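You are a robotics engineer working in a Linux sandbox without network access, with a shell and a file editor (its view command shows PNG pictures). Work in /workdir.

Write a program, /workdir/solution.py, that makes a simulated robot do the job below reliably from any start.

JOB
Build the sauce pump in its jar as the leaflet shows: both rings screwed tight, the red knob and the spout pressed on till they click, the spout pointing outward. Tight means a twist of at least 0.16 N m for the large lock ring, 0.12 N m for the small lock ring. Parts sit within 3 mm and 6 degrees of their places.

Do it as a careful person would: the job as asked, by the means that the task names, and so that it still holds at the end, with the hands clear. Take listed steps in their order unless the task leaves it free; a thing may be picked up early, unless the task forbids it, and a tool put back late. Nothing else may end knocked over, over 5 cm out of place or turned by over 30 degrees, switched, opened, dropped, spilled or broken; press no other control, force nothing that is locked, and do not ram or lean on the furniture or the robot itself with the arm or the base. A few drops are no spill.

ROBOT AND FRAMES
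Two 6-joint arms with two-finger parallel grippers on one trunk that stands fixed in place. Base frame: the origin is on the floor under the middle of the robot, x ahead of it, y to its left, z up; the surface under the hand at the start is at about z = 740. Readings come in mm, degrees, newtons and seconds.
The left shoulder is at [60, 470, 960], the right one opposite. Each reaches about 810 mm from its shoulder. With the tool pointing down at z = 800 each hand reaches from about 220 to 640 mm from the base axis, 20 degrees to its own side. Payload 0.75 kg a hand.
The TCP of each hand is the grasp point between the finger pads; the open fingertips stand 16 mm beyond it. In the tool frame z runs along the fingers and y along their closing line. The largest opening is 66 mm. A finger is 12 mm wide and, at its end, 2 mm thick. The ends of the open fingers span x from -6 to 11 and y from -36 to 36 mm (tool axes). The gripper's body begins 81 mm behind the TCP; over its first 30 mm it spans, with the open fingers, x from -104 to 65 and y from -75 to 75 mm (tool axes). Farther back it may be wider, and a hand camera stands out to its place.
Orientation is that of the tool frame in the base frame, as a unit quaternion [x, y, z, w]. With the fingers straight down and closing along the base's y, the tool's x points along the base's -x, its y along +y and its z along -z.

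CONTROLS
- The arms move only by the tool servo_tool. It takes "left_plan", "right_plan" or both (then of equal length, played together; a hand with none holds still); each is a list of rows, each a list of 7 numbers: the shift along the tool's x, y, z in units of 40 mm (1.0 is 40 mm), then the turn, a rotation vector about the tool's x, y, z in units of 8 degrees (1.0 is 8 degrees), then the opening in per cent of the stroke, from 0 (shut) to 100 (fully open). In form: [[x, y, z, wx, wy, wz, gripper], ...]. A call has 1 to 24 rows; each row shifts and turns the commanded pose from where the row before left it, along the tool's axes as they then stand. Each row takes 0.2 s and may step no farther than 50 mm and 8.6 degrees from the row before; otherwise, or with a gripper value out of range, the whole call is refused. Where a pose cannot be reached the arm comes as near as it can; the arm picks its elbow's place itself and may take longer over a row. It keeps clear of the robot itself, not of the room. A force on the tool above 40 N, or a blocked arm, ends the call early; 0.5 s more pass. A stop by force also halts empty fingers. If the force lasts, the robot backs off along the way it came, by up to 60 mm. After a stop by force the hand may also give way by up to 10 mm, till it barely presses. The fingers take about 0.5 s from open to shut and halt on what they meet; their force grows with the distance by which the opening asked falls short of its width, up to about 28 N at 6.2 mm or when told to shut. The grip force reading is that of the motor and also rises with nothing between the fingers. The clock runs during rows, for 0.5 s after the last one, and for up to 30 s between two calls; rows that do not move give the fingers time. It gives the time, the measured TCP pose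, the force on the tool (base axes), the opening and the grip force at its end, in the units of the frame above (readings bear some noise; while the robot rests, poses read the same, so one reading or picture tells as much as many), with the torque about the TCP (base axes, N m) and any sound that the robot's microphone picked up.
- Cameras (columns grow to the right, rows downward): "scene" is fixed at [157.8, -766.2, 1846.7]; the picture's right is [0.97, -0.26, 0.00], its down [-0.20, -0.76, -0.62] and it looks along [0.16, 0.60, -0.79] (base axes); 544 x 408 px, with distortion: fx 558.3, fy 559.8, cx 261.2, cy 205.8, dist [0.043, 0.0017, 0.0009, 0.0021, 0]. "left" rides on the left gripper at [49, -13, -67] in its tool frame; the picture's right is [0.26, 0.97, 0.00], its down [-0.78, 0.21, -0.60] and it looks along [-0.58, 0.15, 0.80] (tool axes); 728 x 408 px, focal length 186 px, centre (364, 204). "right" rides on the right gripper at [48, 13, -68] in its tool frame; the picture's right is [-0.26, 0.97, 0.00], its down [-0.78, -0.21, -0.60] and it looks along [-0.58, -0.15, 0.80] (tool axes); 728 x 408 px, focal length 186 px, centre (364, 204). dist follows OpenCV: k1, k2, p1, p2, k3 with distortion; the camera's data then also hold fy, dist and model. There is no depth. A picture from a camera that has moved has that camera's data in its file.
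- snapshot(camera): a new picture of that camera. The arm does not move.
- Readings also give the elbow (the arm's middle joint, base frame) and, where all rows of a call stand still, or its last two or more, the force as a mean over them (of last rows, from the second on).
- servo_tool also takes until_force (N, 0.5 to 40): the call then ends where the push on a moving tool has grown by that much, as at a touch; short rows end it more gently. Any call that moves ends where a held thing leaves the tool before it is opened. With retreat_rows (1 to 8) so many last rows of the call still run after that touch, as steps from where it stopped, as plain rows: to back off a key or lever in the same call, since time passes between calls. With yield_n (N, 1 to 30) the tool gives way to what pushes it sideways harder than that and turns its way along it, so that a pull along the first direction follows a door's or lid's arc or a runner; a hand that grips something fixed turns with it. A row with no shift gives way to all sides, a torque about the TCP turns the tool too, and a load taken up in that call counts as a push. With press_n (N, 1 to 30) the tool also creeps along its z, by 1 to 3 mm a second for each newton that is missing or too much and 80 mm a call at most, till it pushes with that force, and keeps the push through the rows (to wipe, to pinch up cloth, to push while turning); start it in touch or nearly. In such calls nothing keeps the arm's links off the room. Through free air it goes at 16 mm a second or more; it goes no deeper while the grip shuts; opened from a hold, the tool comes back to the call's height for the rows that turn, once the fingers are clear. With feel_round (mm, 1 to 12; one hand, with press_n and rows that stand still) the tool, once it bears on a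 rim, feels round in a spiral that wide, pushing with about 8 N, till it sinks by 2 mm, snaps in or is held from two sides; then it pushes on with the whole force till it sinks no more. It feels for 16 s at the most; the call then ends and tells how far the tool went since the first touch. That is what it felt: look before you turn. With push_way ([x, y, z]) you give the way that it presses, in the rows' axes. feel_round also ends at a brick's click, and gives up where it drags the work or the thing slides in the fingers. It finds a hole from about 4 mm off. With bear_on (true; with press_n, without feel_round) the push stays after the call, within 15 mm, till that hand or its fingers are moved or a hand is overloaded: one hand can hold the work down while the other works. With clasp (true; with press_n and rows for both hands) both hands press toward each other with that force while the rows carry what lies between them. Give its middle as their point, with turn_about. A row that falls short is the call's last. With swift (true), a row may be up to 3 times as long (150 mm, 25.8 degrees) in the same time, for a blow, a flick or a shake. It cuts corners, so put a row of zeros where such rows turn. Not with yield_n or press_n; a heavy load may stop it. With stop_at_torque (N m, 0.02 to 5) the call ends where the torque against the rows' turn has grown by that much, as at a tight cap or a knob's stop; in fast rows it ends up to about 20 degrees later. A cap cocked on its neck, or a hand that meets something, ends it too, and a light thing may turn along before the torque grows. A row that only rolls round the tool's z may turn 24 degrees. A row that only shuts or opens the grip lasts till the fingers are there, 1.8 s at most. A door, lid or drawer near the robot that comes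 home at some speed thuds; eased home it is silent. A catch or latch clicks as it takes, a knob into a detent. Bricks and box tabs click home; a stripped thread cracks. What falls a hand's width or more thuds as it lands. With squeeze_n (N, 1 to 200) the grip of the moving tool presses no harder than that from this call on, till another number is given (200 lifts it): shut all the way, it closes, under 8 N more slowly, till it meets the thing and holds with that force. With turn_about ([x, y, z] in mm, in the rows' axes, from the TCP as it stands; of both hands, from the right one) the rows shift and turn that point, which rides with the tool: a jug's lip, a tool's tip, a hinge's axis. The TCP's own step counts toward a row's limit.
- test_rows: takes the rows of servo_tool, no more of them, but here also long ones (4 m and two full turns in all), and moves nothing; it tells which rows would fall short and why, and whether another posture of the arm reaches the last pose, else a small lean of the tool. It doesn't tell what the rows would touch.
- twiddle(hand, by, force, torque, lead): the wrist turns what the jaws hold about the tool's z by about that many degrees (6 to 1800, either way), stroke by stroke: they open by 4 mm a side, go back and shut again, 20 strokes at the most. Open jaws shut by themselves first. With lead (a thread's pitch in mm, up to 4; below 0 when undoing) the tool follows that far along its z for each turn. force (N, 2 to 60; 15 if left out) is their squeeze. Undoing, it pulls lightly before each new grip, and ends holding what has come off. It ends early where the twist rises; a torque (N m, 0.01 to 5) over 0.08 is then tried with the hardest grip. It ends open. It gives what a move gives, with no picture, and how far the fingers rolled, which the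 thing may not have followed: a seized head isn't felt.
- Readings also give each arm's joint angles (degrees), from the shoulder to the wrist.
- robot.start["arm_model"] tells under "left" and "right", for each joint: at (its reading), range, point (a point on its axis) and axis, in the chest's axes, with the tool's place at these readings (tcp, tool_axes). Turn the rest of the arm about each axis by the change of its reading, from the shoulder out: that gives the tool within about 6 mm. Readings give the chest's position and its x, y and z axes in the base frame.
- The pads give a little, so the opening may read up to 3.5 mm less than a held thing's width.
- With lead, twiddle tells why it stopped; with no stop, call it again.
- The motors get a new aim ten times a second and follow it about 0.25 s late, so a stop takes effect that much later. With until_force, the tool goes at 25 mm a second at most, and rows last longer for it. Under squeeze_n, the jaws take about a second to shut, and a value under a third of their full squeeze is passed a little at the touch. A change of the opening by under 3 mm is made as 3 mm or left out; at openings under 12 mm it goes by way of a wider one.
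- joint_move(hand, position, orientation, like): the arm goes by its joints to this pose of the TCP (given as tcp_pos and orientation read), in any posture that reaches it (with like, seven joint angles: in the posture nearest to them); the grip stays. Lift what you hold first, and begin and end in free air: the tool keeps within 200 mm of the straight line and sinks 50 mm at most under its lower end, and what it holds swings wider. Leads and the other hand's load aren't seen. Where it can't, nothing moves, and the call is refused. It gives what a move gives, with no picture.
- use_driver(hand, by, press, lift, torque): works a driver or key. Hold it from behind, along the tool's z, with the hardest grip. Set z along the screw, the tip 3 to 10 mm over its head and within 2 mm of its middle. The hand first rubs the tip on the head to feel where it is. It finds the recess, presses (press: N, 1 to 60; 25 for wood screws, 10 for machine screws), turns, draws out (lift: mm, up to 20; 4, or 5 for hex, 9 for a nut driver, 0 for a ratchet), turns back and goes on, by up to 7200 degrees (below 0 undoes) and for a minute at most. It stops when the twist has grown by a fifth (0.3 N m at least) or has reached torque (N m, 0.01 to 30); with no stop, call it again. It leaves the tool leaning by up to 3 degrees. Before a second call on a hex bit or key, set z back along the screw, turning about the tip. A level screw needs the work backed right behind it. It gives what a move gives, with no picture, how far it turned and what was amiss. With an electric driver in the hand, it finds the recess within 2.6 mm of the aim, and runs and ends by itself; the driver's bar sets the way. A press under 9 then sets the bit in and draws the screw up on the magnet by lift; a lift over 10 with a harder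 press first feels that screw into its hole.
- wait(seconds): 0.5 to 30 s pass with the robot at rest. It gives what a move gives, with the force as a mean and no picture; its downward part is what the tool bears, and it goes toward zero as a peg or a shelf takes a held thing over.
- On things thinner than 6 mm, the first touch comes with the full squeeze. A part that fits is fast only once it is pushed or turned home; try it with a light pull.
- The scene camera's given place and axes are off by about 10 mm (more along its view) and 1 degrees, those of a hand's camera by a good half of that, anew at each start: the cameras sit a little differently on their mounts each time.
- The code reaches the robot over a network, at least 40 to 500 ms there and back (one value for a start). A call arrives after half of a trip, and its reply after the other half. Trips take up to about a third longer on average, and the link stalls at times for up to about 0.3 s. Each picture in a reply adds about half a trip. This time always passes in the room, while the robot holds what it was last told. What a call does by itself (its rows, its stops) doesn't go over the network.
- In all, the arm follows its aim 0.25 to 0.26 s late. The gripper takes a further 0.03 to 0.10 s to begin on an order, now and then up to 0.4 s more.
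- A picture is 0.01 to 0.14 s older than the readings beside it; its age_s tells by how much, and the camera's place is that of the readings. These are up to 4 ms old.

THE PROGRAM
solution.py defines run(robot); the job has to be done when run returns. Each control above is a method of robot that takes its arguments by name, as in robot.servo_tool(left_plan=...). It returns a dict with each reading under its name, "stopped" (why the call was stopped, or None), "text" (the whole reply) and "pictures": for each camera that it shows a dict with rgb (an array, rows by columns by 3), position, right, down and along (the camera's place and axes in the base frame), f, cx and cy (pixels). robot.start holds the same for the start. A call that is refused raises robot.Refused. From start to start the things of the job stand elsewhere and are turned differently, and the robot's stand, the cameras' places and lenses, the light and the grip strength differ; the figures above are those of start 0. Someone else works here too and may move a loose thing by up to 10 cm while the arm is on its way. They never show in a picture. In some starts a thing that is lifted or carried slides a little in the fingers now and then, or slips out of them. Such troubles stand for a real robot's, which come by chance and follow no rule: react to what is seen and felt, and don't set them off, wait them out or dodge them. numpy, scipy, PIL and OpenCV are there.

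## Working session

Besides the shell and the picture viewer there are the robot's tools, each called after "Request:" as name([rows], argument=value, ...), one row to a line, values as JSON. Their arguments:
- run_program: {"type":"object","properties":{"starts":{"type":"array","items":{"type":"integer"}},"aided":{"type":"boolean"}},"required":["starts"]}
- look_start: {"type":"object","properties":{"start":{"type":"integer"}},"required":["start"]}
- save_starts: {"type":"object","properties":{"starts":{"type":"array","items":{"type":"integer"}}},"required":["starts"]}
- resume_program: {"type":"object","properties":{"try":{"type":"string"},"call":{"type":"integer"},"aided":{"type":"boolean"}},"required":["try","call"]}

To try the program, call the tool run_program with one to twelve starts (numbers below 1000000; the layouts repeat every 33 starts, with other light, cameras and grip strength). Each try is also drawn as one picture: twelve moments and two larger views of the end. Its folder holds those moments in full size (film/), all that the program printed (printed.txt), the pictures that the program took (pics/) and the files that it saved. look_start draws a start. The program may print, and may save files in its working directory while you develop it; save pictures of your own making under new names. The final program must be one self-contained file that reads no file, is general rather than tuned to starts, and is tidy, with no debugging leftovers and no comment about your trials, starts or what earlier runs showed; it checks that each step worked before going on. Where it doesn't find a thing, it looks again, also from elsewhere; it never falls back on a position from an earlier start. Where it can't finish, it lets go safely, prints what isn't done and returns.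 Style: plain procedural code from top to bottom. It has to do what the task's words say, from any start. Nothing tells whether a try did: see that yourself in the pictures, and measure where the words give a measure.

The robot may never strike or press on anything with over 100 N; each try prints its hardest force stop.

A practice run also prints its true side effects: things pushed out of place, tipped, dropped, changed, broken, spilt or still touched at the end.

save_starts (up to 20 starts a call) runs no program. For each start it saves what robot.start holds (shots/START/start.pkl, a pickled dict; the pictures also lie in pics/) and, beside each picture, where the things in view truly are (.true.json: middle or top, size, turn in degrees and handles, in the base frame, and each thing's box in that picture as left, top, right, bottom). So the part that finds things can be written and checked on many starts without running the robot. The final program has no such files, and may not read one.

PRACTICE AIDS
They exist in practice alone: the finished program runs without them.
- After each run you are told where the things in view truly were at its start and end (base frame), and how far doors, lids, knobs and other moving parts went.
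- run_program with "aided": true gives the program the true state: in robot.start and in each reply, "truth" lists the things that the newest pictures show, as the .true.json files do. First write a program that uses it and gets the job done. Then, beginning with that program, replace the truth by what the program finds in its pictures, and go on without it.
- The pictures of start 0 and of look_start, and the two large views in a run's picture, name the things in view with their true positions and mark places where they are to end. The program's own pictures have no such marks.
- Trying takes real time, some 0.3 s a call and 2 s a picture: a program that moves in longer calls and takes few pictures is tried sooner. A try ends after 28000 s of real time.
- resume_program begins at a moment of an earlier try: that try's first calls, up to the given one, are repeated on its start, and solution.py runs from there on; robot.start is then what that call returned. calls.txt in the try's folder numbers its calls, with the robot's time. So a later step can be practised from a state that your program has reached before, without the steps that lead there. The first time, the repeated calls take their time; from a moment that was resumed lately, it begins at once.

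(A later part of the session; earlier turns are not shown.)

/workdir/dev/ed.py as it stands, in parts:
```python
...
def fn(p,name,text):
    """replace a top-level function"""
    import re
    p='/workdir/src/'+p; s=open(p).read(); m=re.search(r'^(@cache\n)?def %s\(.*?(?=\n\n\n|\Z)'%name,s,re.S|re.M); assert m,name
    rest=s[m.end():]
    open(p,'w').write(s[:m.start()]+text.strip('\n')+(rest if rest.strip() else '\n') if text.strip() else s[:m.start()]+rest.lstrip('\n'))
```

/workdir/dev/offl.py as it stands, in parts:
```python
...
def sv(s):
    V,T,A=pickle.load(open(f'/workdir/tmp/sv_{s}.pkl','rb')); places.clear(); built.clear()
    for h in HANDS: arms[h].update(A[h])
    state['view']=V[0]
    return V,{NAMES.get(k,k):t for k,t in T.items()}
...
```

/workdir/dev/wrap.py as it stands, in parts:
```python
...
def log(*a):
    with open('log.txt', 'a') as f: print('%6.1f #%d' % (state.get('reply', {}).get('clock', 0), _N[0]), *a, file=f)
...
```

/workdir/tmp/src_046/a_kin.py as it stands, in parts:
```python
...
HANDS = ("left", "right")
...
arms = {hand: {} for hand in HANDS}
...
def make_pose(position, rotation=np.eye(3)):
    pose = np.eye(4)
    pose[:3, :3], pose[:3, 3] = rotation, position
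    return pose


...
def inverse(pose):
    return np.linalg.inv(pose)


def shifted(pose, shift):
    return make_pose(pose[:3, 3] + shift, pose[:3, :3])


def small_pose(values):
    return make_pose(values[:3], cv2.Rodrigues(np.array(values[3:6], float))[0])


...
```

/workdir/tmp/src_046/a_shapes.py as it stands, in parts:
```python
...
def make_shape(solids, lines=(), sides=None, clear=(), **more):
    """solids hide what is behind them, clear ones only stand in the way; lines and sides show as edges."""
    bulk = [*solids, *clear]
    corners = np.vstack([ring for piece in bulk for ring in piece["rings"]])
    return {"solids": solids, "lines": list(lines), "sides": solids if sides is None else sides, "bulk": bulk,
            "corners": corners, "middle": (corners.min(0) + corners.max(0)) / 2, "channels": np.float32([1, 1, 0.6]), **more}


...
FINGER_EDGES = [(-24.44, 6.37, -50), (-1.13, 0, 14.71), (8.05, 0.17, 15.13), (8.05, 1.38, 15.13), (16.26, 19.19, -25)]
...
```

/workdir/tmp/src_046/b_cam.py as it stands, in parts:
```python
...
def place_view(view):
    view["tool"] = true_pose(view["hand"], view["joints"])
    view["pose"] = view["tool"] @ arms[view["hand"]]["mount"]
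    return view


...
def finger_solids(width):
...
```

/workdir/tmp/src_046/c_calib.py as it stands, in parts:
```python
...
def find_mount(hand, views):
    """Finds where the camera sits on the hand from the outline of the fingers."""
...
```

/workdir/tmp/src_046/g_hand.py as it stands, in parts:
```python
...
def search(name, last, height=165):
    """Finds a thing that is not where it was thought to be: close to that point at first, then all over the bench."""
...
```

View /workdir/tmp/o.png

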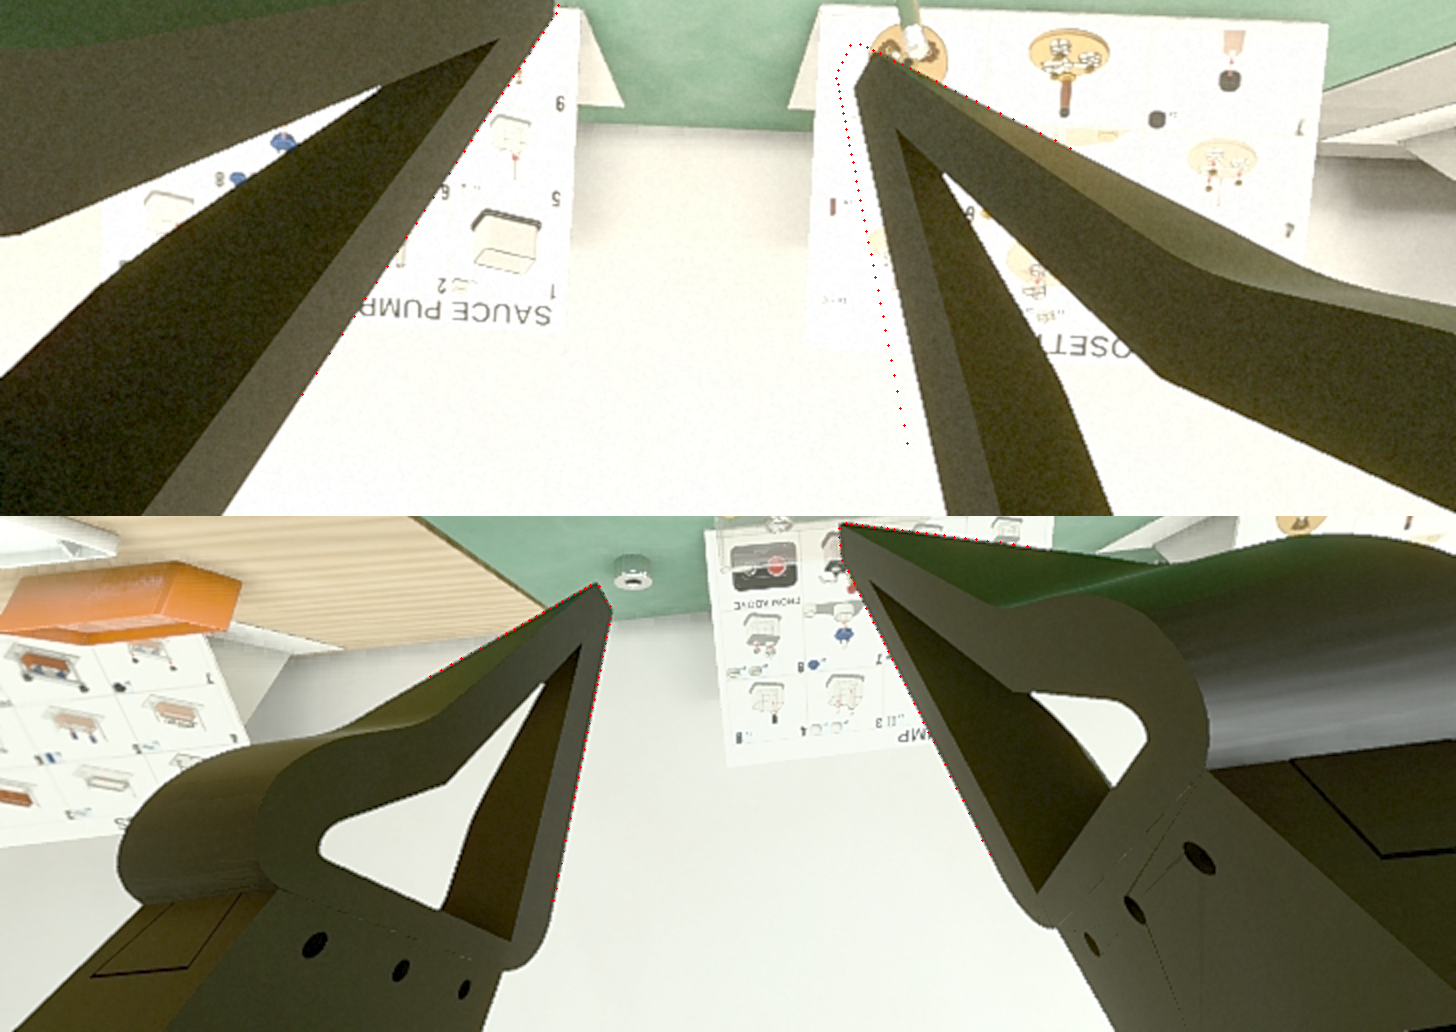

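```bash
cd /workdir/dev; cat ed.py; python3 - <<'E'
from ed import *
fn('c_calib.py','find_mount','''def find_mount(hand, views):
    """Finds where the camera sits on the hand from the outline of the fingers."""
    line = np.array(FINGER_EDGES) + [0, views[0]["width"] / 2, 0]
    lines = [piece * [1, side, 1] for side in (1, -1) for piece in (line[:2], line[1:3], line[3:])]
    shape = {**make_shape(finger_solids(views[0]["width"]), lines, []), "solids": []}
    best, found, random = 0, np.eye(4), np.random.default_rng(0)
    for count in range(120):
        step = arms[hand]["mount"][:3, :3] @ random.normal(0, [3.5, 3.5, 8])
        start = shifted(found, step / 2) if count % 2 else make_pose(step)
        correction, share, _ = fit_edges(shape, [view["tool"] @ start for view in views], views, [4, 4, 4] + [0.007] * 3, ["fingers"], 40)
        if share > best:
            best, found = share, start @ correction
        if count > 8 and best > 0.85 - count / 600:
            break
    arms[hand]["mount"] = inverse(found) @ arms[hand]["mount"]
''')
E
cat > t62.py <<'E'
from offl import *
rng=np.random.default_rng(1)
_fe=fit_edges; L=[]
def fit_edges(*a,**k):
    r=_fe(*a,**k); L.append(r[1]); return r
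for s in map(int,sys.argv[1:]):
    V,T=sv(s)
    for hand in HANDS:
        ref=arms[hand]['mount']; given=arms[hand]['given mount']; out=[]
        for trial in range(3):
            arms[hand]['mount']=given if trial==0 else ref@small_pose(np.r_[rng.normal(0,[6,6,12]),rng.normal(0,0.009,3)])
            e0=(inverse(ref)@arms[hand]['mount'])[:3,3]
            L.clear(); t=time.time()
            find_mount(hand,[place_view(v) for v in V if v['hand']==hand][:6])
            e=inverse(ref)@arms[hand]['mount']
            out.append('%s n%d sh %.2f e %.1f mm %.2f deg t%.0f'%(e0.round(0),len(L),max(L),np.linalg.norm(e[:3,3]),np.degrees(Rotation.from_matrix(e[:3,:3]).magnitude()),time.time()-t))
        print(s,hand[0],' | '.join(out),flush=True)
E
cat par.sh; timeout 550 ./par.sh dev/t62.py $(seq 99 131) 2>&1 | cut -c1-220
```

```text
def sub(p,a,b,n=1):
    p='/workdir/src/'+p if '/' not in p else p
    s=open(p).read(); assert s.count(a)>=1,('missing',p,a[:60]); assert n==0 or s.count(a)==n,('count',s.count(a),a[:60]); open(p,'w').write(s.replace(a,b))
def fn(p,name,text):
    """replace a top-level function"""
    import re
    p='/workdir/src/'+p; s=open(p).read(); m=re.search(r'^(@cache\n)?def %s\(.*?(?=\n\n\n|\Z)'%name,s,re.S|re.M); assert m,name
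    rest=s[m.end():]
    open(p,'w').write(s[:m.start()]+text.strip('\n')+(rest if rest.strip() else '\n') if text.strip() else s[:m.start()]+rest.lstrip('\n'))
#!/bin/sh
# par.sh script starts... : runs on two cores
export OMP_NUM_THREADS=1 OPENBLAS_NUM_THREADS=1
s=$1; shift; cd /workdir; echo "$@" | tr ' ' '\n' | xargs -P2 -n1 python3 $s 2>&1 | sort -n -s -k1,1
Traceback (most recent call last):
  File "/workdir/dev/t62.py", line 16, in <module>
    out.append('%s n%d sh %.2f e %.1f mm %.2f deg t%.0f'%(e0.round(0),len(L),max(L),np.linalg.norm(e[:3,3]),np.degrees(Rotation.from_matrix(e[:3,:3]).magnitude()),time.time()-t))
                                                                             ~~~^^^
ValueError: max() iterable argument is empty
Traceback (most recent call last):
  File "/workdir/dev/t62.py", line 16, in <module>
    out.append('%s n%d sh %.2f e %.1f mm %.2f deg t%.0f'%(e0.round(0),len(L),max(L),np.linalg.norm(e[:3,3]),np.degrees(Rotation.from_matrix(e[:3,:3]).magnitude()),time.time()-t))
                                                                             ~~~^^^
ValueError: max() iterable argument is empty
Traceback (most recent call last):
  File "/workdir/dev/t62.py", line 16, in <module>
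    out.append('%s n%d sh %.2f e %.1f mm %.2f deg t%.0f'%(e0.round(0),len(L),max(L),np.linalg.norm(e[:3,3]),np.degrees(Rotation.from_matrix(e[:3,:3]).magnitude()),time.time()-t))
                                                                             ~~~^^^
ValueError: max() iterable argument is empty
Traceback (most recent call last):
  File "/workdir/dev/t62.py", line 16, in <module>
    out.append('%s n%d sh %.2f e %.1f mm %.2f deg t%.0f'%(e0.round(0),len(L),max(L),np.linalg.norm(e[:3,3]),np.degrees(Rotation.from_matrix(e[:3,:3]).magnitude()),time.time()-t))
                                                                             ~~~^^^
ValueError: max() iterable argument is empty
Traceback (most recent call last):
  File "/workdir/dev/t62.py", line 16, in <module>
    out.append('%s n%d sh %.2f e %.1f mm %.2f deg t%.0f'%(e0.round(0),len(L),max(L),np.linalg.norm(e[:3,3]),np.degrees(Rotation.from_matrix(e[:3,:3]).magnitude()),time.time()-t))
                                                                             ~~~^^^
ValueError: max() iterable argument is empty
Traceback (most recent call last):
  File "/workdir/dev/t62.py", line 16, in <module>
    out.append('%s n%d sh %.2f e %.1f mm %.2f deg t%.0f'%(e0.round(0),len(L),max(L),np.linalg.norm(e[:3,3]),np.degrees(Rotation.from_matrix(e[:3,:3]).magnitude()),time.time()-t))
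                                                                             ~~~^^^
ValueError: max() iterable argument is empty
Traceback (most recent call last):
  File "/workdir/dev/t62.py", line 16, in <module>
    out.append('%s n%d sh %.2f e %.1f mm %.2f deg t%.0f'%(e0.round(0),len(L),max(L),np.linalg.norm(e[:3,3]),np.degrees(Rotation.from_matrix(e[:3,:3]).magnitude()),time.time()-t))
                                                                             ~~~^^^
ValueError: max() iterable argument is empty
Traceback (most recent call last):
  File "/workdir/dev/t62.py", line 16, in <module>
    out.append('%s n%d sh %.2f e %.1f mm %.2f deg t%.0f'%(e0.round(0),len(L),max(L),np.linalg.norm(e[:3,3]),np.degrees(Rotation.from_matrix(e[:3,:3]).magnitude()),time.time()-t))
                                                                             ~~~^^^
ValueError: max() iterable argument is empty
Traceback (most recent call last):
  File "/workdir/dev/t62.py", line 16, in <module>
    out.append('%s n%d sh %.2f e %.1f mm %.2f deg t%.0f'%(e0.round(0),len(L),max(L),np.linalg.norm(e[:3,3]),np.degrees(Rotation.from_matrix(e[:3,:3]).magnitude()),time.time()-t))
                                                                             ~~~^^^
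ValueError: max() iterable argument is empty
Traceback (most recent call last):
  File "/workdir/dev/t62.py", line 16, in <module>
    out.append('%s n%d sh %.2f e %.1f mm %.2f deg t%.0f'%(e0.round(0),len(L),max(L),np.linalg.norm(e[:3,3]),np.degrees(Rotation.from_matrix(e[:3,:3]).magnitude()),time.time()-t))
                                                                             ~~~^^^
ValueError: max() iterable argument is empty
Traceback (most recent call last):
  File "/workdir/dev/t62.py", line 16, in <module>
    out.append('%s n%d sh %.2f e %.1f mm %.2f deg t%.0f'%(e0.round(0),len(L),max(L),np.linalg.norm(e[:3,3]),np.degrees(Rotation.from_matrix(e[:3,:3]).magnitude()),time.time()-t))
                                                                             ~~~^^^
ValueError: max() iterable argument is empty
Traceback (most recent call last):
  File "/workdir/dev/t62.py", line 16, in <module>
    out.append('%s n%d sh %.2f e %.1f mm %.2f deg t%.0f'%(e0.round(0),len(L),max(L),np.linalg.norm(e[:3,3]),np.degrees(Rotation.from_matrix(e[:3,:3]).magnitude()),time.time()-t))
                                                                             ~~~^^^
ValueError: max() iterable argument is empty
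Traceback (most recent call last):
  File "/workdir/dev/t62.py", line 16, in <module>
    out.append('%s n%d sh %.2f e %.1f mm %.2f deg t%.0f'%(e0.round(0),len(L),max(L),np.linalg.norm(e[:3,3]),np.degrees(Rotation.from_matrix(e[:3,:3]).magnitude()),time.time()-t))
                                                                             ~~~^^^
ValueError: max() iterable argument is empty
Traceback (most recent call last):
  File "/workdir/dev/t62.py", line 16, in <module>
    out.append('%s n%d sh %.2f e %.1f mm %.2f deg t%.0f'%(e0.round(0),len(L),max(L),np.linalg.norm(e[:3,3]),np.degrees(Rotation.from_matrix(e[:3,:3]).magnitude()),time.time()-t))
                                                                             ~~~^^^
ValueError: max() iterable argument is empty
Traceback (most recent call last):
  File "/workdir/dev/t62.py", line 16, in <module>
    out.append('%s n%d sh %.2f e %.1f mm %.2f deg t%.0f'%(e0.round(0),len(L),max(L),np.linalg.norm(e[:3,3]),np.degrees(Rotation.from_matrix(e[:3,:3]).magnitude()),time.time()-t))
                                                                             ~~~^^^
ValueError: max() iterable argument is empty
Traceback (most recent call last):
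  File "/workdir/dev/t62.py", line 16, in <module>
    out.append('%s n%d sh %.2f e %.1f mm %.2f deg t%.0f'%(e0.round(0),len(L),max(L),np.linalg.norm(e[:3,3]),np.degrees(Rotation.from_matrix(e[:3,:3]).magnitude()),time.time()-t))
                                                                             ~~~^^^
ValueError: max() iterable argument is empty
Traceback (most recent call last):
  File "/workdir/dev/t62.py", line 16, in <module>
    out.append('%s n%d sh %.2f e %.1f mm %.2f deg t%.0f'%(e0.round(0),len(L),max(L),np.linalg.norm(e[:3,3]),np.degrees(Rotation.from_matrix(e[:3,:3]).magnitude()),time.time()-t))
                                                                             ~~~^^^
ValueError: max() iterable argument is empty
Traceback (most recent call last):
  File "/workdir/dev/t62.py", line 16, in <module>
    out.append('%s n%d sh %.2f e %.1f mm %.2f deg t%.0f'%(e0.round(0),len(L),max(L),np.linalg.norm(e[:3,3]),np.degrees(Rotation.from_matrix(e[:3,:3]).magnitude()),time.time()-t))
                                                                             ~~~^^^
ValueError: max() iterable argument is empty
Traceback (most recent call last):
  File "/workdir/dev/t62.py", line 16, in <module>
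    out.append('%s n%d sh %.2f e %.1f mm %.2f deg t%.0f'%(e0.round(0),len(L),max(L),np.linalg.norm(e[:3,3]),np.degrees(Rotation.from_matrix(e[:3,:3]).magnitude()),time.time()-t))
                                                                             ~~~^^^
ValueError: max() iterable argument is empty
Traceback (most recent call last):
  File "/workdir/dev/t62.py", line 16, in <module>
    out.append('%s n%d sh %.2f e %.1f mm %.2f deg t%.0f'%(e0.round(0),len(L),max(L),np.linalg.norm(e[:3,3]),np.degrees(Rotation.from_matrix(e[:3,:3]).magnitude()),time.time()-t))
                                                                             ~~~^^^
ValueError: max() iterable argument is empty
Traceback (most recent call last):
  File "/workdir/dev/t62.py", line 16, in <module>
    out.append('%s n%d sh %.2f e %.1f mm %.2f deg t%.0f'%(e0.round(0),len(L),max(L),np.linalg.norm(e[:3,3]),np.degrees(Rotation.from_matrix(e[:3,:3]).magnitude()),time.time()-t))
                                                                             ~~~^^^
ValueError: max() iterable argument is empty
Traceback (most recent call last):
  File "/workdir/dev/t62.py", line 16, in <module>
    out.append('%s n%d sh %.2f e %.1f mm %.2f deg t%.0f'%(e0.round(0),len(L),max(L),np.linalg.norm(e[:3,3]),np.degrees(Rotation.from_matrix(e[:3,:3]).magnitude()),time.time()-t))
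                                                                             ~~~^^^
ValueError: max() iterable argument is empty
Traceback (most recent call last):
  File "/workdir/dev/t62.py", line 16, in <module>
    out.append('%s n%d sh %.2f e %.1f mm %.2f deg t%.0f'%(e0.round(0),len(L),max(L),np.linalg.norm(e[:3,3]),np.degrees(Rotation.from_matrix(e[:3,:3]).magnitude()),time.time()-t))
                                                                             ~~~^^^
ValueError: max() iterable argument is empty
Traceback (most recent call last):
  File "/workdir/dev/t62.py", line 16, in <module>
    out.append('%s n%d sh %.2f e %.1f mm %.2f deg t%.0f'%(e0.round(0),len(L),max(L),np.linalg.norm(e[:3,3]),np.degrees(Rotation.from_matrix(e[:3,:3]).magnitude()),time.time()-t))
                                                                             ~~~^^^
ValueError: max() iterable argument is empty
Traceback (most recent call last):
  File "/workdir/dev/t62.py", line 16, in <module>
    out.append('%s n%d sh %.2f e %.1f mm %.2f deg t%.0f'%(e0.round(0),len(L),max(L),np.linalg.norm(e[:3,3]),np.degrees(Rotation.from_matrix(e[:3,:3]).magnitude()),time.time()-t))
                                                                             ~~~^^^
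ValueError: max() iterable argument is empty
Traceback (most recent call last):
  File "/workdir/dev/t62.py", line 16, in <module>
    out.append('%s n%d sh %.2f e %.1f mm %.2f deg t%.0f'%(e0.round(0),len(L),max(L),np.linalg.norm(e[:3,3]),np.degrees(Rotation.from_matrix(e[:3,:3]).magnitude()),time.time()-t))
                                                                             ~~~^^^
ValueError: max() iterable argument is empty
Traceback (most recent call last):
  File "/workdir/dev/t62.py", line 16, in <module>
    out.append('%s n%d sh %.2f e %.1f mm %.2f deg t%.0f'%(e0.round(0),len(L),max(L),np.linalg.norm(e[:3,3]),np.degrees(Rotation.from_matrix(e[:3,:3]).magnitude()),time.time()-t))
                                                                             ~~~^^^
ValueError: max() iterable argument is empty
Traceback (most recent call last):
  File "/workdir/dev/t62.py", line 16, in <module>
    out.append('%s n%d sh %.2f e %.1f mm %.2f deg t%.0f'%(e0.round(0),len(L),max(L),np.linalg.norm(e[:3,3]),np.degrees(Rotation.from_matrix(e[:3,:3]).magnitude()),time.time()-t))
                                                                             ~~~^^^
ValueError: max() iterable argument is empty
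Traceback (most recent call last):
  File "/workdir/dev/t62.py", line 16, in <module>
    out.append('%s n%d sh %.2f e %.1f mm %.2f deg t%.0f'%(e0.round(0),len(L),max(L),np.linalg.norm(e[:3,3]),np.degrees(Rotation.from_matrix(e[:3,:3]).magnitude()),time.time()-t))
                                                                             ~~~^^^
ValueError: max() iterable argument is empty
Traceback (most recent call last):
  File "/workdir/dev/t62.py", line 16, in <module>
    out.append('%s n%d sh %.2f e %.1f mm %.2f deg t%.0f'%(e0.round(0),len(L),max(L),np.linalg.norm(e[:3,3]),np.degrees(Rotation.from_matrix(e[:3,:3]).magnitude()),time.time()-t))
                                                                             ~~~^^^
ValueError: max() iterable argument is empty
Traceback (most recent call last):
  File "/workdir/dev/t62.py", line 16, in <module>
    out.append('%s n%d sh %.2f e %.1f mm %.2f deg t%.0f'%(e0.round(0),len(L),max(L),np.linalg.norm(e[:3,3]),np.degrees(Rotation.from_matrix(e[:3,:3]).magnitude()),time.time()-t))
                                                                             ~~~^^^
ValueError: max() iterable argument is empty
Traceback (most recent call last):
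  File "/workdir/dev/t62.py", line 16, in <module>
    out.append('%s n%d sh %.2f e %.1f mm %.2f deg t%.0f'%(e0.round(0),len(L),max(L),np.linalg.norm(e[:3,3]),np.degrees(Rotation.from_matrix(e[:3,:3]).magnitude()),time.time()-t))
                                                                             ~~~^^^
ValueError: max() iterable argument is empty
Traceback (most recent call last):
  File "/workdir/dev/t62.py", line 16, in <module>
    out.append('%s n%d sh %.2f e %.1f mm %.2f deg t%.0f'%(e0.round(0),len(L),max(L),np.linalg.norm(e[:3,3]),np.degrees(Rotation.from_matrix(e[:3,:3]).magnitude()),time.time()-t))
                                                                             ~~~^^^
ValueError: max() iterable argument is empty
```

```bash
cd /workdir/dev; sed -i 's/^for s in map/find_mount.__globals__["fit_edges"]=fit_edges\nfor s in map/' t62.py; timeout 570 ./par.sh dev/t62.py $(seq 99 131) > ../tmp/t62.txt 2>&1; cut -c1-190 ../tmp/t62.txt | head -70
```

```text
99 l [-4. -2. -0.] n10 sh 0.85 e 0.1 mm 0.14 deg t1 | [2. 5. 4.] n10 sh 0.85 e 0.1 mm 0.18 deg t1 | [-3.  3.  4.] n10 sh 0.85 e 0.1 mm 0.14 deg t1
99 r [ 2.  4. 10.] n10 sh 0.85 e 0.2 mm 0.09 deg t1 | [-4. -1. -6.] n10 sh 0.85 e 0.2 mm 0.09 deg t1 | [-5. -2.  0.] n10 sh 0.85 e 0.2 mm 0.09 deg t1
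100 l [ 7.  4. 10.] n10 sh 0.89 e 0.0 mm 0.07 deg t1 | [2. 5. 4.] n10 sh 0.89 e 0.1 mm 0.07 deg t1 | [-3.  3.  4.] n10 sh 0.89 e 0.1 mm 0.06 deg t1
100 r [-3. -1.  3.] n10 sh 0.86 e 0.1 mm 0.13 deg t1 | [-4. -1. -6.] n10 sh 0.86 e 0.1 mm 0.10 deg t1 | [-5. -2.  0.] n10 sh 0.86 e 0.1 mm 0.14 deg t1
101 l [-0. -3.  2.] n10 sh 0.86 e 0.1 mm 0.08 deg t1 | [2. 5. 4.] n10 sh 0.86 e 0.1 mm 0.11 deg t1 | [-3.  3.  4.] n10 sh 0.86 e 0.1 mm 0.09 deg t1
101 r [-3. -2. -8.] n10 sh 0.88 e 0.0 mm 0.02 deg t1 | [-4. -1. -6.] n10 sh 0.88 e 0.1 mm 0.04 deg t1 | [-5. -2.  0.] n10 sh 0.88 e 0.1 mm 0.04 deg t1
102 l [-2.  2. -4.] n10 sh 0.86 e 0.0 mm 0.02 deg t1 | [2. 5. 4.] n10 sh 0.86 e 0.1 mm 0.06 deg t1 | [-3.  3.  4.] n10 sh 0.86 e 0.1 mm 0.04 deg t1
102 r [ 3. -3. -2.] n10 sh 0.86 e 0.0 mm 0.08 deg t1 | [-4. -1. -6.] n10 sh 0.86 e 0.1 mm 0.10 deg t1 | [-5. -2.  0.] n10 sh 0.86 e 0.0 mm 0.11 deg t1
103 l [3. 2. 8.] n10 sh 0.88 e 0.1 mm 0.04 deg t1 | [2. 5. 4.] n10 sh 0.88 e 0.1 mm 0.04 deg t1 | [-3.  3.  4.] n10 sh 0.88 e 0.1 mm 0.04 deg t2
103 r [-2.  4.  5.] n10 sh 0.87 e 0.0 mm 0.06 deg t2 | [-4. -1. -6.] n10 sh 0.87 e 0.0 mm 0.06 deg t1 | [-5. -2.  0.] n10 sh 0.87 e 0.1 mm 0.12 deg t1
104 l [2. 5. 3.] n10 sh 0.87 e 0.2 mm 0.10 deg t1 | [2. 5. 4.] n10 sh 0.87 e 0.2 mm 0.12 deg t1 | [-3.  3.  4.] n10 sh 0.87 e 0.2 mm 0.10 deg t1
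104 r [  1.  -6. -13.] n23 sh 0.81 e 0.0 mm 0.10 deg t3 | [-4. -1. -6.] n21 sh 0.82 e 0.1 mm 0.06 deg t3 | [-5. -2.  0.] n23 sh 0.81 e 0.0 mm 0.10 deg t3
105 l [ 1. -2. -9.] n10 sh 0.87 e 0.0 mm 0.14 deg t1 | [2. 5. 4.] n10 sh 0.87 e 0.0 mm 0.14 deg t1 | [-3.  3.  4.] n10 sh 0.87 e 0.0 mm 0.13 deg t1
105 r [-1.  3. -2.] n10 sh 0.89 e 0.1 mm 0.10 deg t1 | [-4. -1. -6.] n10 sh 0.89 e 0.1 mm 0.10 deg t1 | [-5. -2.  0.] n10 sh 0.89 e 0.1 mm 0.10 deg t1
106 l [ 0. -5. -1.] n10 sh 0.86 e 0.0 mm 0.03 deg t1 | [2. 5. 4.] n10 sh 0.86 e 0.1 mm 0.06 deg t1 | [-3.  3.  4.] n10 sh 0.86 e 0.1 mm 0.06 deg t1
106 r [-4. -2. -2.] n10 sh 0.86 e 0.0 mm 0.07 deg t1 | [-4. -1. -6.] n10 sh 0.86 e 0.1 mm 0.09 deg t1 | [-5. -2.  0.] n10 sh 0.86 e 0.1 mm 0.14 deg t1
107 l [-0. -3. -9.] n10 sh 0.84 e 0.1 mm 0.07 deg t1 | [2. 5. 4.] n10 sh 0.84 e 0.1 mm 0.07 deg t2 | [-3.  3.  4.] n10 sh 0.84 e 0.1 mm 0.06 deg t1
107 r [-4. -0.  8.] n10 sh 0.87 e 0.2 mm 0.07 deg t2 | [-4. -1. -6.] n10 sh 0.87 e 0.2 mm 0.08 deg t2 | [-5. -2.  0.] n10 sh 0.87 e 0.2 mm 0.08 deg t2
108 l [-3. 10. -5.] n10 sh 0.89 e 0.0 mm 0.09 deg t1 | [2. 5. 4.] n10 sh 0.89 e 0.0 mm 0.09 deg t1 | [-3.  3.  4.] n10 sh 0.89 e 0.0 mm 0.09 deg t1
108 r [2. 2. 2.] n10 sh 0.86 e 0.2 mm 0.13 deg t1 | [-4. -1. -6.] n10 sh 0.86 e 0.1 mm 0.09 deg t1 | [-5. -2.  0.] n10 sh 0.86 e 0.2 mm 0.13 deg t1
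109 l [ 4. -4.  8.] n10 sh 0.88 e 0.0 mm 0.02 deg t2 | [2. 5. 4.] n10 sh 0.88 e 0.1 mm 0.06 deg t2 | [-3.  3.  4.] n10 sh 0.88 e 0.1 mm 0.07 deg t2
109 r [-1.  7. -7.] n10 sh 0.87 e 0.0 mm 0.10 deg t2 | [-4. -1. -6.] n10 sh 0.87 e 0.0 mm 0.10 deg t2 | [-5. -2.  0.] n10 sh 0.87 e 0.0 mm 0.10 deg t2
110 l [  0.   4. -10.] n10 sh 0.86 e 0.1 mm 0.07 deg t1 | [2. 5. 4.] n10 sh 0.85 e 0.1 mm 0.07 deg t1 | [-3.  3.  4.] n10 sh 0.86 e 0.1 mm 0.07 deg t1
110 r [-5. -1.  4.] n10 sh 0.86 e 0.2 mm 0.09 deg t1 | [-4. -1. -6.] n10 sh 0.86 e 0.2 mm 0.09 deg t2 | [-5. -2.  0.] n10 sh 0.86 e 0.2 mm 0.09 deg t1
111 l [ 6.  0. -5.] n10 sh 0.84 e 0.1 mm 0.08 deg t1 | [2. 5. 4.] n10 sh 0.84 e 0.1 mm 0.08 deg t1 | [-3.  3.  4.] n10 sh 0.84 e 0.1 mm 0.08 deg t1
111 r [ 2.  3. -3.] n16 sh 0.83 e 0.0 mm 0.07 deg t2 | [-4. -1. -6.] n15 sh 0.83 e 0.1 mm 0.07 deg t2 | [-5. -2.  0.] n15 sh 0.83 e 0.1 mm 0.06 deg t2
112 l [-1. -2. -9.] n10 sh 0.85 e 0.0 mm 0.05 deg t2 | [2. 5. 4.] n10 sh 0.85 e 0.0 mm 0.06 deg t1 | [-3.  3.  4.] n10 sh 0.85 e 0.0 mm 0.05 deg t2
112 r [ 4. -4. -7.] n10 sh 0.85 e 0.1 mm 0.07 deg t2 | [-4. -1. -6.] n10 sh 0.85 e 0.1 mm 0.07 deg t2 | [-5. -2.  0.] n10 sh 0.85 e 0.1 mm 0.08 deg t1
113 l [-1.  3.  2.] n28 sh 0.81 e 0.1 mm 0.18 deg t3 | [2. 5. 4.] n28 sh 0.81 e 0.1 mm 0.18 deg t3 | [-3.  3.  4.] n28 sh 0.81 e 0.1 mm 0.17 deg t3
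113 r [ 4.  2. -5.] n10 sh 0.86 e 0.1 mm 0.16 deg t1 | [-4. -1. -6.] n10 sh 0.86 e 0.1 mm 0.15 deg t1 | [-5. -2.  0.] n10 sh 0.86 e 0.1 mm 0.16 deg t1
114 l [ 1.  3. -7.] n10 sh 0.86 e 0.1 mm 0.10 deg t1 | [2. 5. 4.] n10 sh 0.86 e 0.1 mm 0.10 deg t1 | [-3.  3.  4.] n10 sh 0.86 e 0.1 mm 0.09 deg t1
114 r [-5.  2. -9.] n40 sh 0.79 e 0.1 mm 0.18 deg t4 | [-4. -1. -6.] n40 sh 0.79 e 0.1 mm 0.18 deg t4 | [-5. -2.  0.] n40 sh 0.79 e 0.1 mm 0.18 deg t5
115 l [ 1. -3. -2.] n10 sh 0.86 e 0.0 mm 0.06 deg t1 | [2. 5. 4.] n10 sh 0.86 e 0.1 mm 0.06 deg t1 | [-3.  3.  4.] n10 sh 0.86 e 0.1 mm 0.05 deg t1
115 r [3. 0. 2.] n10 sh 0.85 e 0.1 mm 0.05 deg t1 | [-4. -1. -6.] n10 sh 0.85 e 0.1 mm 0.05 deg t1 | [-5. -2.  0.] n10 sh 0.85 e 0.1 mm 0.05 deg t1
116 l [-3. -1.  1.] n19 sh 0.82 e 0.1 mm 0.10 deg t2 | [2. 5. 4.] n19 sh 0.82 e 0.1 mm 0.11 deg t2 | [-3.  3.  4.] n18 sh 0.82 e 0.1 mm 0.09 deg t2
116 r [ 5. -3.  2.] n10 sh 0.84 e 0.0 mm 0.08 deg t1 | [-4. -1. -6.] n10 sh 0.84 e 0.1 mm 0.06 deg t1 | [-5. -2.  0.] n10 sh 0.84 e 0.1 mm 0.09 deg t1
117 l [-0.  3. -1.] n10 sh 0.88 e 0.0 mm 0.07 deg t1 | [2. 5. 4.] n10 sh 0.88 e 0.1 mm 0.09 deg t1 | [-3.  3.  4.] n10 sh 0.88 e 0.0 mm 0.08 deg t1
117 r [ 1. -3. 11.] n10 sh 0.88 e 0.1 mm 0.08 deg t1 | [-4. -1. -6.] n10 sh 0.88 e 0.2 mm 0.08 deg t1 | [-5. -2.  0.] n10 sh 0.88 e 0.1 mm 0.08 deg t1
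118 l [-1.  2.  3.] n10 sh 0.85 e 0.1 mm 0.05 deg t1 | [2. 5. 4.] n10 sh 0.85 e 0.1 mm 0.05 deg t1 | [-3.  3.  4.] n10 sh 0.85 e 0.2 mm 0.05 deg t1
118 r [ -3.  -0. -11.] n10 sh 0.85 e 0.0 mm 0.10 deg t1 | [-4. -1. -6.] n10 sh 0.85 e 0.0 mm 0.11 deg t1 | [-5. -2.  0.] n10 sh 0.85 e 0.1 mm 0.15 deg t1
119 l [  2.   1. -15.] n10 sh 0.87 e 0.0 mm 0.11 deg t1 | [2. 5. 4.] n10 sh 0.87 e 0.0 mm 0.12 deg t1 | [-3.  3.  4.] n10 sh 0.87 e 0.0 mm 0.11 deg t1
119 r [-3.  4. -8.] n10 sh 0.88 e 0.1 mm 0.09 deg t1 | [-4. -1. -6.] n10 sh 0.88 e 0.0 mm 0.05 deg t1 | [-5. -2.  0.] n10 sh 0.88 e 0.1 mm 0.09 deg t1
120 l [ 3. -6. -5.] n13 sh 0.83 e 0.0 mm 0.04 deg t2 | [2. 5. 4.] n13 sh 0.83 e 0.1 mm 0.06 deg t1 | [-3.  3.  4.] n13 sh 0.83 e 0.1 mm 0.05 deg t1
120 r [-5.  0. -3.] n10 sh 0.85 e 0.1 mm 0.06 deg t1 | [-4. -1. -6.] n10 sh 0.85 e 0.1 mm 0.05 deg t1 | [-5. -2.  0.] n10 sh 0.85 e 0.1 mm 0.06 deg t1
121 l [-6.  3.  4.] n10 sh 0.88 e 0.0 mm 0.08 deg t1 | [2. 5. 4.] n10 sh 0.88 e 0.1 mm 0.08 deg t1 | [-3.  3.  4.] n10 sh 0.88 e 0.1 mm 0.08 deg t1
121 r [-2. -2.  2.] n10 sh 0.84 e 0.1 mm 0.03 deg t1 | [-4. -1. -6.] n10 sh 0.84 e 0.1 mm 0.03 deg t2 | [-5. -2.  0.] n10 sh 0.84 e 0.1 mm 0.03 deg t1
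122 l [ 0. -1.  8.] n39 sh 0.79 e 0.1 mm 0.03 deg t4 | [2. 5. 4.] n38 sh 0.79 e 0.1 mm 0.06 deg t4 | [-3.  3.  4.] n38 sh 0.79 e 0.1 mm 0.04 deg t4
122 r [-5. -7. -1.] n10 sh 0.86 e 0.0 mm 0.07 deg t1 | [-4. -1. -6.] n10 sh 0.86 e 0.0 mm 0.10 deg t1 | [-5. -2.  0.] n10 sh 0.86 e 0.0 mm 0.10 deg t1
123 l [ 0. -1.  7.] n10 sh 0.88 e 0.1 mm 0.04 deg t1 | [2. 5. 4.] n10 sh 0.88 e 0.1 mm 0.04 deg t1 | [-3.  3.  4.] n10 sh 0.88 e 0.1 mm 0.05 deg t1
123 r [ 2. -0.  3.] n10 sh 0.84 e 0.1 mm 0.16 deg t1 | [-4. -1. -6.] n10 sh 0.84 e 0.0 mm 0.15 deg t1 | [-5. -2.  0.] n10 sh 0.84 e 0.1 mm 0.16 deg t1
124 l [ -4.  -1. -19.] n21 sh 0.82 e 2.2 mm 0.27 deg t2 | [2. 5. 4.] n22 sh 0.82 e 2.2 mm 0.28 deg t2 | [-3.  3.  4.] n21 sh 0.82 e 2.2 mm 0.27 deg t3
124 r [-2.  0.  7.] n10 sh 0.88 e 0.1 mm 0.12 deg t1 | [-4. -1. -6.] n10 sh 0.88 e 0.1 mm 0.13 deg t1 | [-5. -2.  0.] n10 sh 0.88 e 0.1 mm 0.13 deg t1
125 l [ 4. -0. -2.] n10 sh 0.86 e 0.0 mm 0.08 deg t1 | [2. 5. 4.] n10 sh 0.86 e 0.1 mm 0.06 deg t1 | [-3.  3.  4.] n10 sh 0.86 e 0.1 mm 0.06 deg t1
125 r [2. 4. 4.] n10 sh 0.87 e 0.0 mm 0.12 deg t1 | [-4. -1. -6.] n10 sh 0.87 e 0.1 mm 0.10 deg t1 | [-5. -2.  0.] n10 sh 0.87 e 0.0 mm 0.12 deg t1
126 l [-3. -5. -1.] n10 sh 0.86 e 0.0 mm 0.06 deg t1 | [2. 5. 4.] n10 sh 0.85 e 0.0 mm 0.07 deg t1 | [-3.  3.  4.] n10 sh 0.85 e 0.0 mm 0.06 deg t1
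126 r [-1.  0. -3.] n10 sh 0.87 e 0.1 mm 0.07 deg t1 | [-4. -1. -6.] n10 sh 0.87 e 0.1 mm 0.05 deg t1 | [-5. -2.  0.] n10 sh 0.87 e 0.0 mm 0.07 deg t1
127 l [-1.  6. 11.] n10 sh 0.88 e 0.1 mm 0.08 deg t1 | [2. 5. 4.] n10 sh 0.88 e 0.1 mm 0.08 deg t1 | [-3.  3.  4.] n10 sh 0.88 e 0.1 mm 0.08 deg t1
127 r [-2.  3. -5.] n10 sh 0.86 e 0.1 mm 0.08 deg t1 | [-4. -1. -6.] n10 sh 0.86 e 0.1 mm 0.05 deg t1 | [-5. -2.  0.] n10 sh 0.86 e 0.1 mm 0.07 deg t1
128 l [-2. -1. -3.] n10 sh 0.87 e 0.0 mm 0.10 deg t1 | [2. 5. 4.] n10 sh 0.87 e 0.0 mm 0.10 deg t1 | [-3.  3.  4.] n10 sh 0.87 e 0.0 mm 0.10 deg t1
128 r [-6. -2. -6.] n10 sh 0.86 e 0.0 mm 0.08 deg t1 | [-4. -1. -6.] n10 sh 0.86 e 0.1 mm 0.06 deg t1 | [-5. -2.  0.] n10 sh 0.86 e 0.0 mm 0.09 deg t1
129 l [  0.  -8. -11.] n16 sh 0.83 e 0.0 mm 0.04 deg t2 | [2. 5. 4.] n17 sh 0.82 e 0.0 mm 0.04 deg t2 | [-3.  3.  4.] n16 sh 0.83 e 0.0 mm 0.04 deg t2
129 r [ 3. -0. -3.] n31 sh 0.80 e 0.1 mm 0.19 deg t3 | [-4. -1. -6.] n31 sh 0.80 e 0.1 mm 0.17 deg t3 | [-5. -2.  0.] n31 sh 0.80 e 0.1 mm 0.19 deg t3
130 l [4. 1. 1.] n10 sh 0.88 e 0.0 mm 0.05 deg t1 | [2. 5. 4.] n10 sh 0.88 e 0.0 mm 0.04 deg t1 | [-3.  3.  4.] n10 sh 0.88 e 0.1 mm 0.05 deg t1
130 r [ 3. -3. 15.] n10 sh 0.88 e 0.1 mm 0.13 deg t1 | [-4. -1. -6.] n10 sh 0.88 e 0.1 mm 0.12 deg t1 | [-5. -2.  0.] n10 sh 0.88 e 0.1 mm 0.13 deg t1
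131 l [-3.  2. -1.] n10 sh 0.86 e 0.1 mm 0.08 deg t1 | [2. 5. 4.] n10 sh 0.86 e 0.1 mm 0.09 deg t1 | [-3.  3.  4.] n10 sh 0.87 e 0.1 mm 0.07 deg t1
131 r [0. 1. 4.] n10 sh 0.88 e 0.1 mm 0.09 deg t1 | [-4. -1. -6.] n10 sh 0.88 e 0.1 mm 0.09 deg t1 | [-5. -2.  0.] n10 sh 0.88 e 0.1 mm 0.09 deg t1
```

```bash
cd /workdir/dev; cat > t63.py <<'E'
import glob,re,collections
D=collections.defaultdict(list); S=collections.defaultdict(list); F=collections.defaultdict(list)
for f in sorted(glob.glob('/workdir/runs/04[3-9]_start*/log.txt')+glob.glob('/workdir/runs/05*_start*/log.txt')):
    name=None; last=None; tag=f.split('/')[-2][1:].replace('_start',':')
    for l in open(f):
        m=re.search(r'GATE ([a-z ]+?) \d',l)
        if m: name=m.group(1)
        m=re.search(r'(down|worked) (-?[\d.]+)',l)
        if m: last=float(m.group(2))
        if 'felt' in l: F[name].append(tag)
        m=re.search(r'SEAT ([a-z ]+?) (-?[\d.]+) tilt ([\d.]+) share ([\d.]+)',l)
        if m:
            if last is not None: D[name].append((last,tag)); last=None
            S[m.group(1)].append((float(m.group(4)),float(m.group(2)),tag))
for n,v in D.items():
    v.sort(); print(n,'down',[x for x,_ in v[:1]],'med',v[len(v)//2][0],v[-5:], 'felt',F[n])
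for n,v in S.items():
    v.sort(); print(n,'share',v[:5],'med',v[len(v)//2][0],'dz',min(x[1] for x in v),max(x[1] for x in v))
E
python3 t63.py | cut -c1-330
```

```text
body down [-2.3] med 0.8 [(2.3, '46:107'), (2.4, '47:126'), (2.7, '45:115'), (2.8, '46:116'), (4.3, '47:124')] felt []
rod down [82.8] med 84.8 [(85.5, '47:126'), (85.6, '43:105'), (86.0, '45:119'), (86.4, '43:120'), (86.9, '43:111')] felt []
lid down [89.3] med 90.0 [(91.3, '43:111'), (91.3, '45:121'), (91.4, '45:114'), (91.5, '47:124'), (93.2, '47:127')] felt ['47:124']
bush down [123.4] med 125.1 [(126.2, '47:122'), (126.4, '47:126'), (126.6, '45:121'), (126.7, '47:127'), (127.2, '43:107')] felt ['44:118', '44:118', '47:126']
large ring down [117.2] med 118.8 [(120.7, '43:107'), (120.7, '45:121'), (120.9, '44:113'), (123.1, '44:116'), (124.2, '47:124')] felt ['47:122', '47:124']
small ring down [117.0] med 119.1 [(120.9, '43:111'), (120.9, '45:121'), (121.4, '44:116'), (121.4, '47:126'), (121.8, '45:119')] felt ['43:117', '45:102', '47:122']
first collar down [147.6] med 149.5 [(150.6, '44:109'), (150.6, '47:123'), (150.7, '45:115'), (150.8, '45:121'), (151.2, '43:105')] felt ['44:113', '44:113', '44:113', '44:118', '44:118', '44:118']
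second collar down [157.5] med 160.0 [(160.6, '44:116'), (160.8, '44:113'), (161.0, '45:119'), (161.5, '44:118'), (161.6, '43:107')] felt []
spout down [116.2] med 118.3 [(118.8, '43:120'), (118.8, '47:126'), (119.0, '46:116'), (119.2, '46:107'), (119.8, '43:111')] felt ['45:112']
knob down [188.0] med 189.5 [(190.5, '44:116'), (190.5, '44:118'), (190.5, '45:121'), (191.1, '44:109'), (200.0, '44:113')] felt []
body share [(0.4, 0.0, '43:111'), (0.43, -0.7, '45:119'), (0.45, -0.8, '43:117'), (0.46, -2.8, '43:110'), (0.47, -1.7, '45:102')] med 0.52 dz -2.8 1.2
rod share [(0.39, 2.3, '47:126'), (0.42, 1.9, '45:119'), (0.42, 3.3, '43:111'), (0.45, 1.9, '44:118'), (0.45, 3.1, '44:113')] med 0.51 dz -0.1 4.0
lid share [(0.11, -6.1, '47:124'), (0.18, 0.3, '47:127'), (0.22, 0.8, '47:124'), (0.33, -0.4, '44:118'), (0.34, 0.3, '44:108')] med 0.45 dz -6.1 1.9
bush share [(0.28, 1.0, '44:113'), (0.31, 0.5, '45:102'), (0.32, 1.4, '44:118'), (0.34, 0.1, '47:122'), (0.34, 0.8, '45:115')] med 0.41 dz -0.9 2.7
large ring share [(0.18, -3.3, '47:124'), (0.18, -1.0, '47:124'), (0.23, 5.4, '47:124'), (0.25, 5.3, '44:116'), (0.28, -0.7, '43:117')] med 0.42 dz -3.3 5.4
small ring share [(0.34, 2.2, '47:122'), (0.39, 1.9, '43:111'), (0.41, -0.1, '44:116'), (0.41, 0.4, '43:107'), (0.41, 1.8, '44:113')] med 0.5 dz -0.9 2.3
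first collar share [(0.3, -0.7, '45:114'), (0.36, -0.2, '47:122'), (0.36, 2.3, '47:126'), (0.37, 0.7, '44:113'), (0.4, 0.5, '44:108')] med 0.48 dz -2.2 2.3
second collar share [(0.26, 1.3, '45:114'), (0.28, 1.3, '47:122'), (0.33, 2.7, '44:118'), (0.36, 2.9, '44:113'), (0.37, -0.1, '43:111')] med 0.45 dz -3.7 2.9
spout share [(0.32, 1.3, '47:122'), (0.33, 1.1, '45:114'), (0.35, 0.0, '44:113'), (0.35, 2.6, '43:111'), (0.36, 1.3, '45:114')] med 0.52 dz -1.3 2.6
knob share [(0.3, 0.0, '44:113'), (0.38, 2.3, '43:111'), (0.4, 1.3, '47:122'), (0.41, 4.8, '44:113'), (0.42, -0.8, '45:102')] med 0.51 dz -2.4 4.8
```

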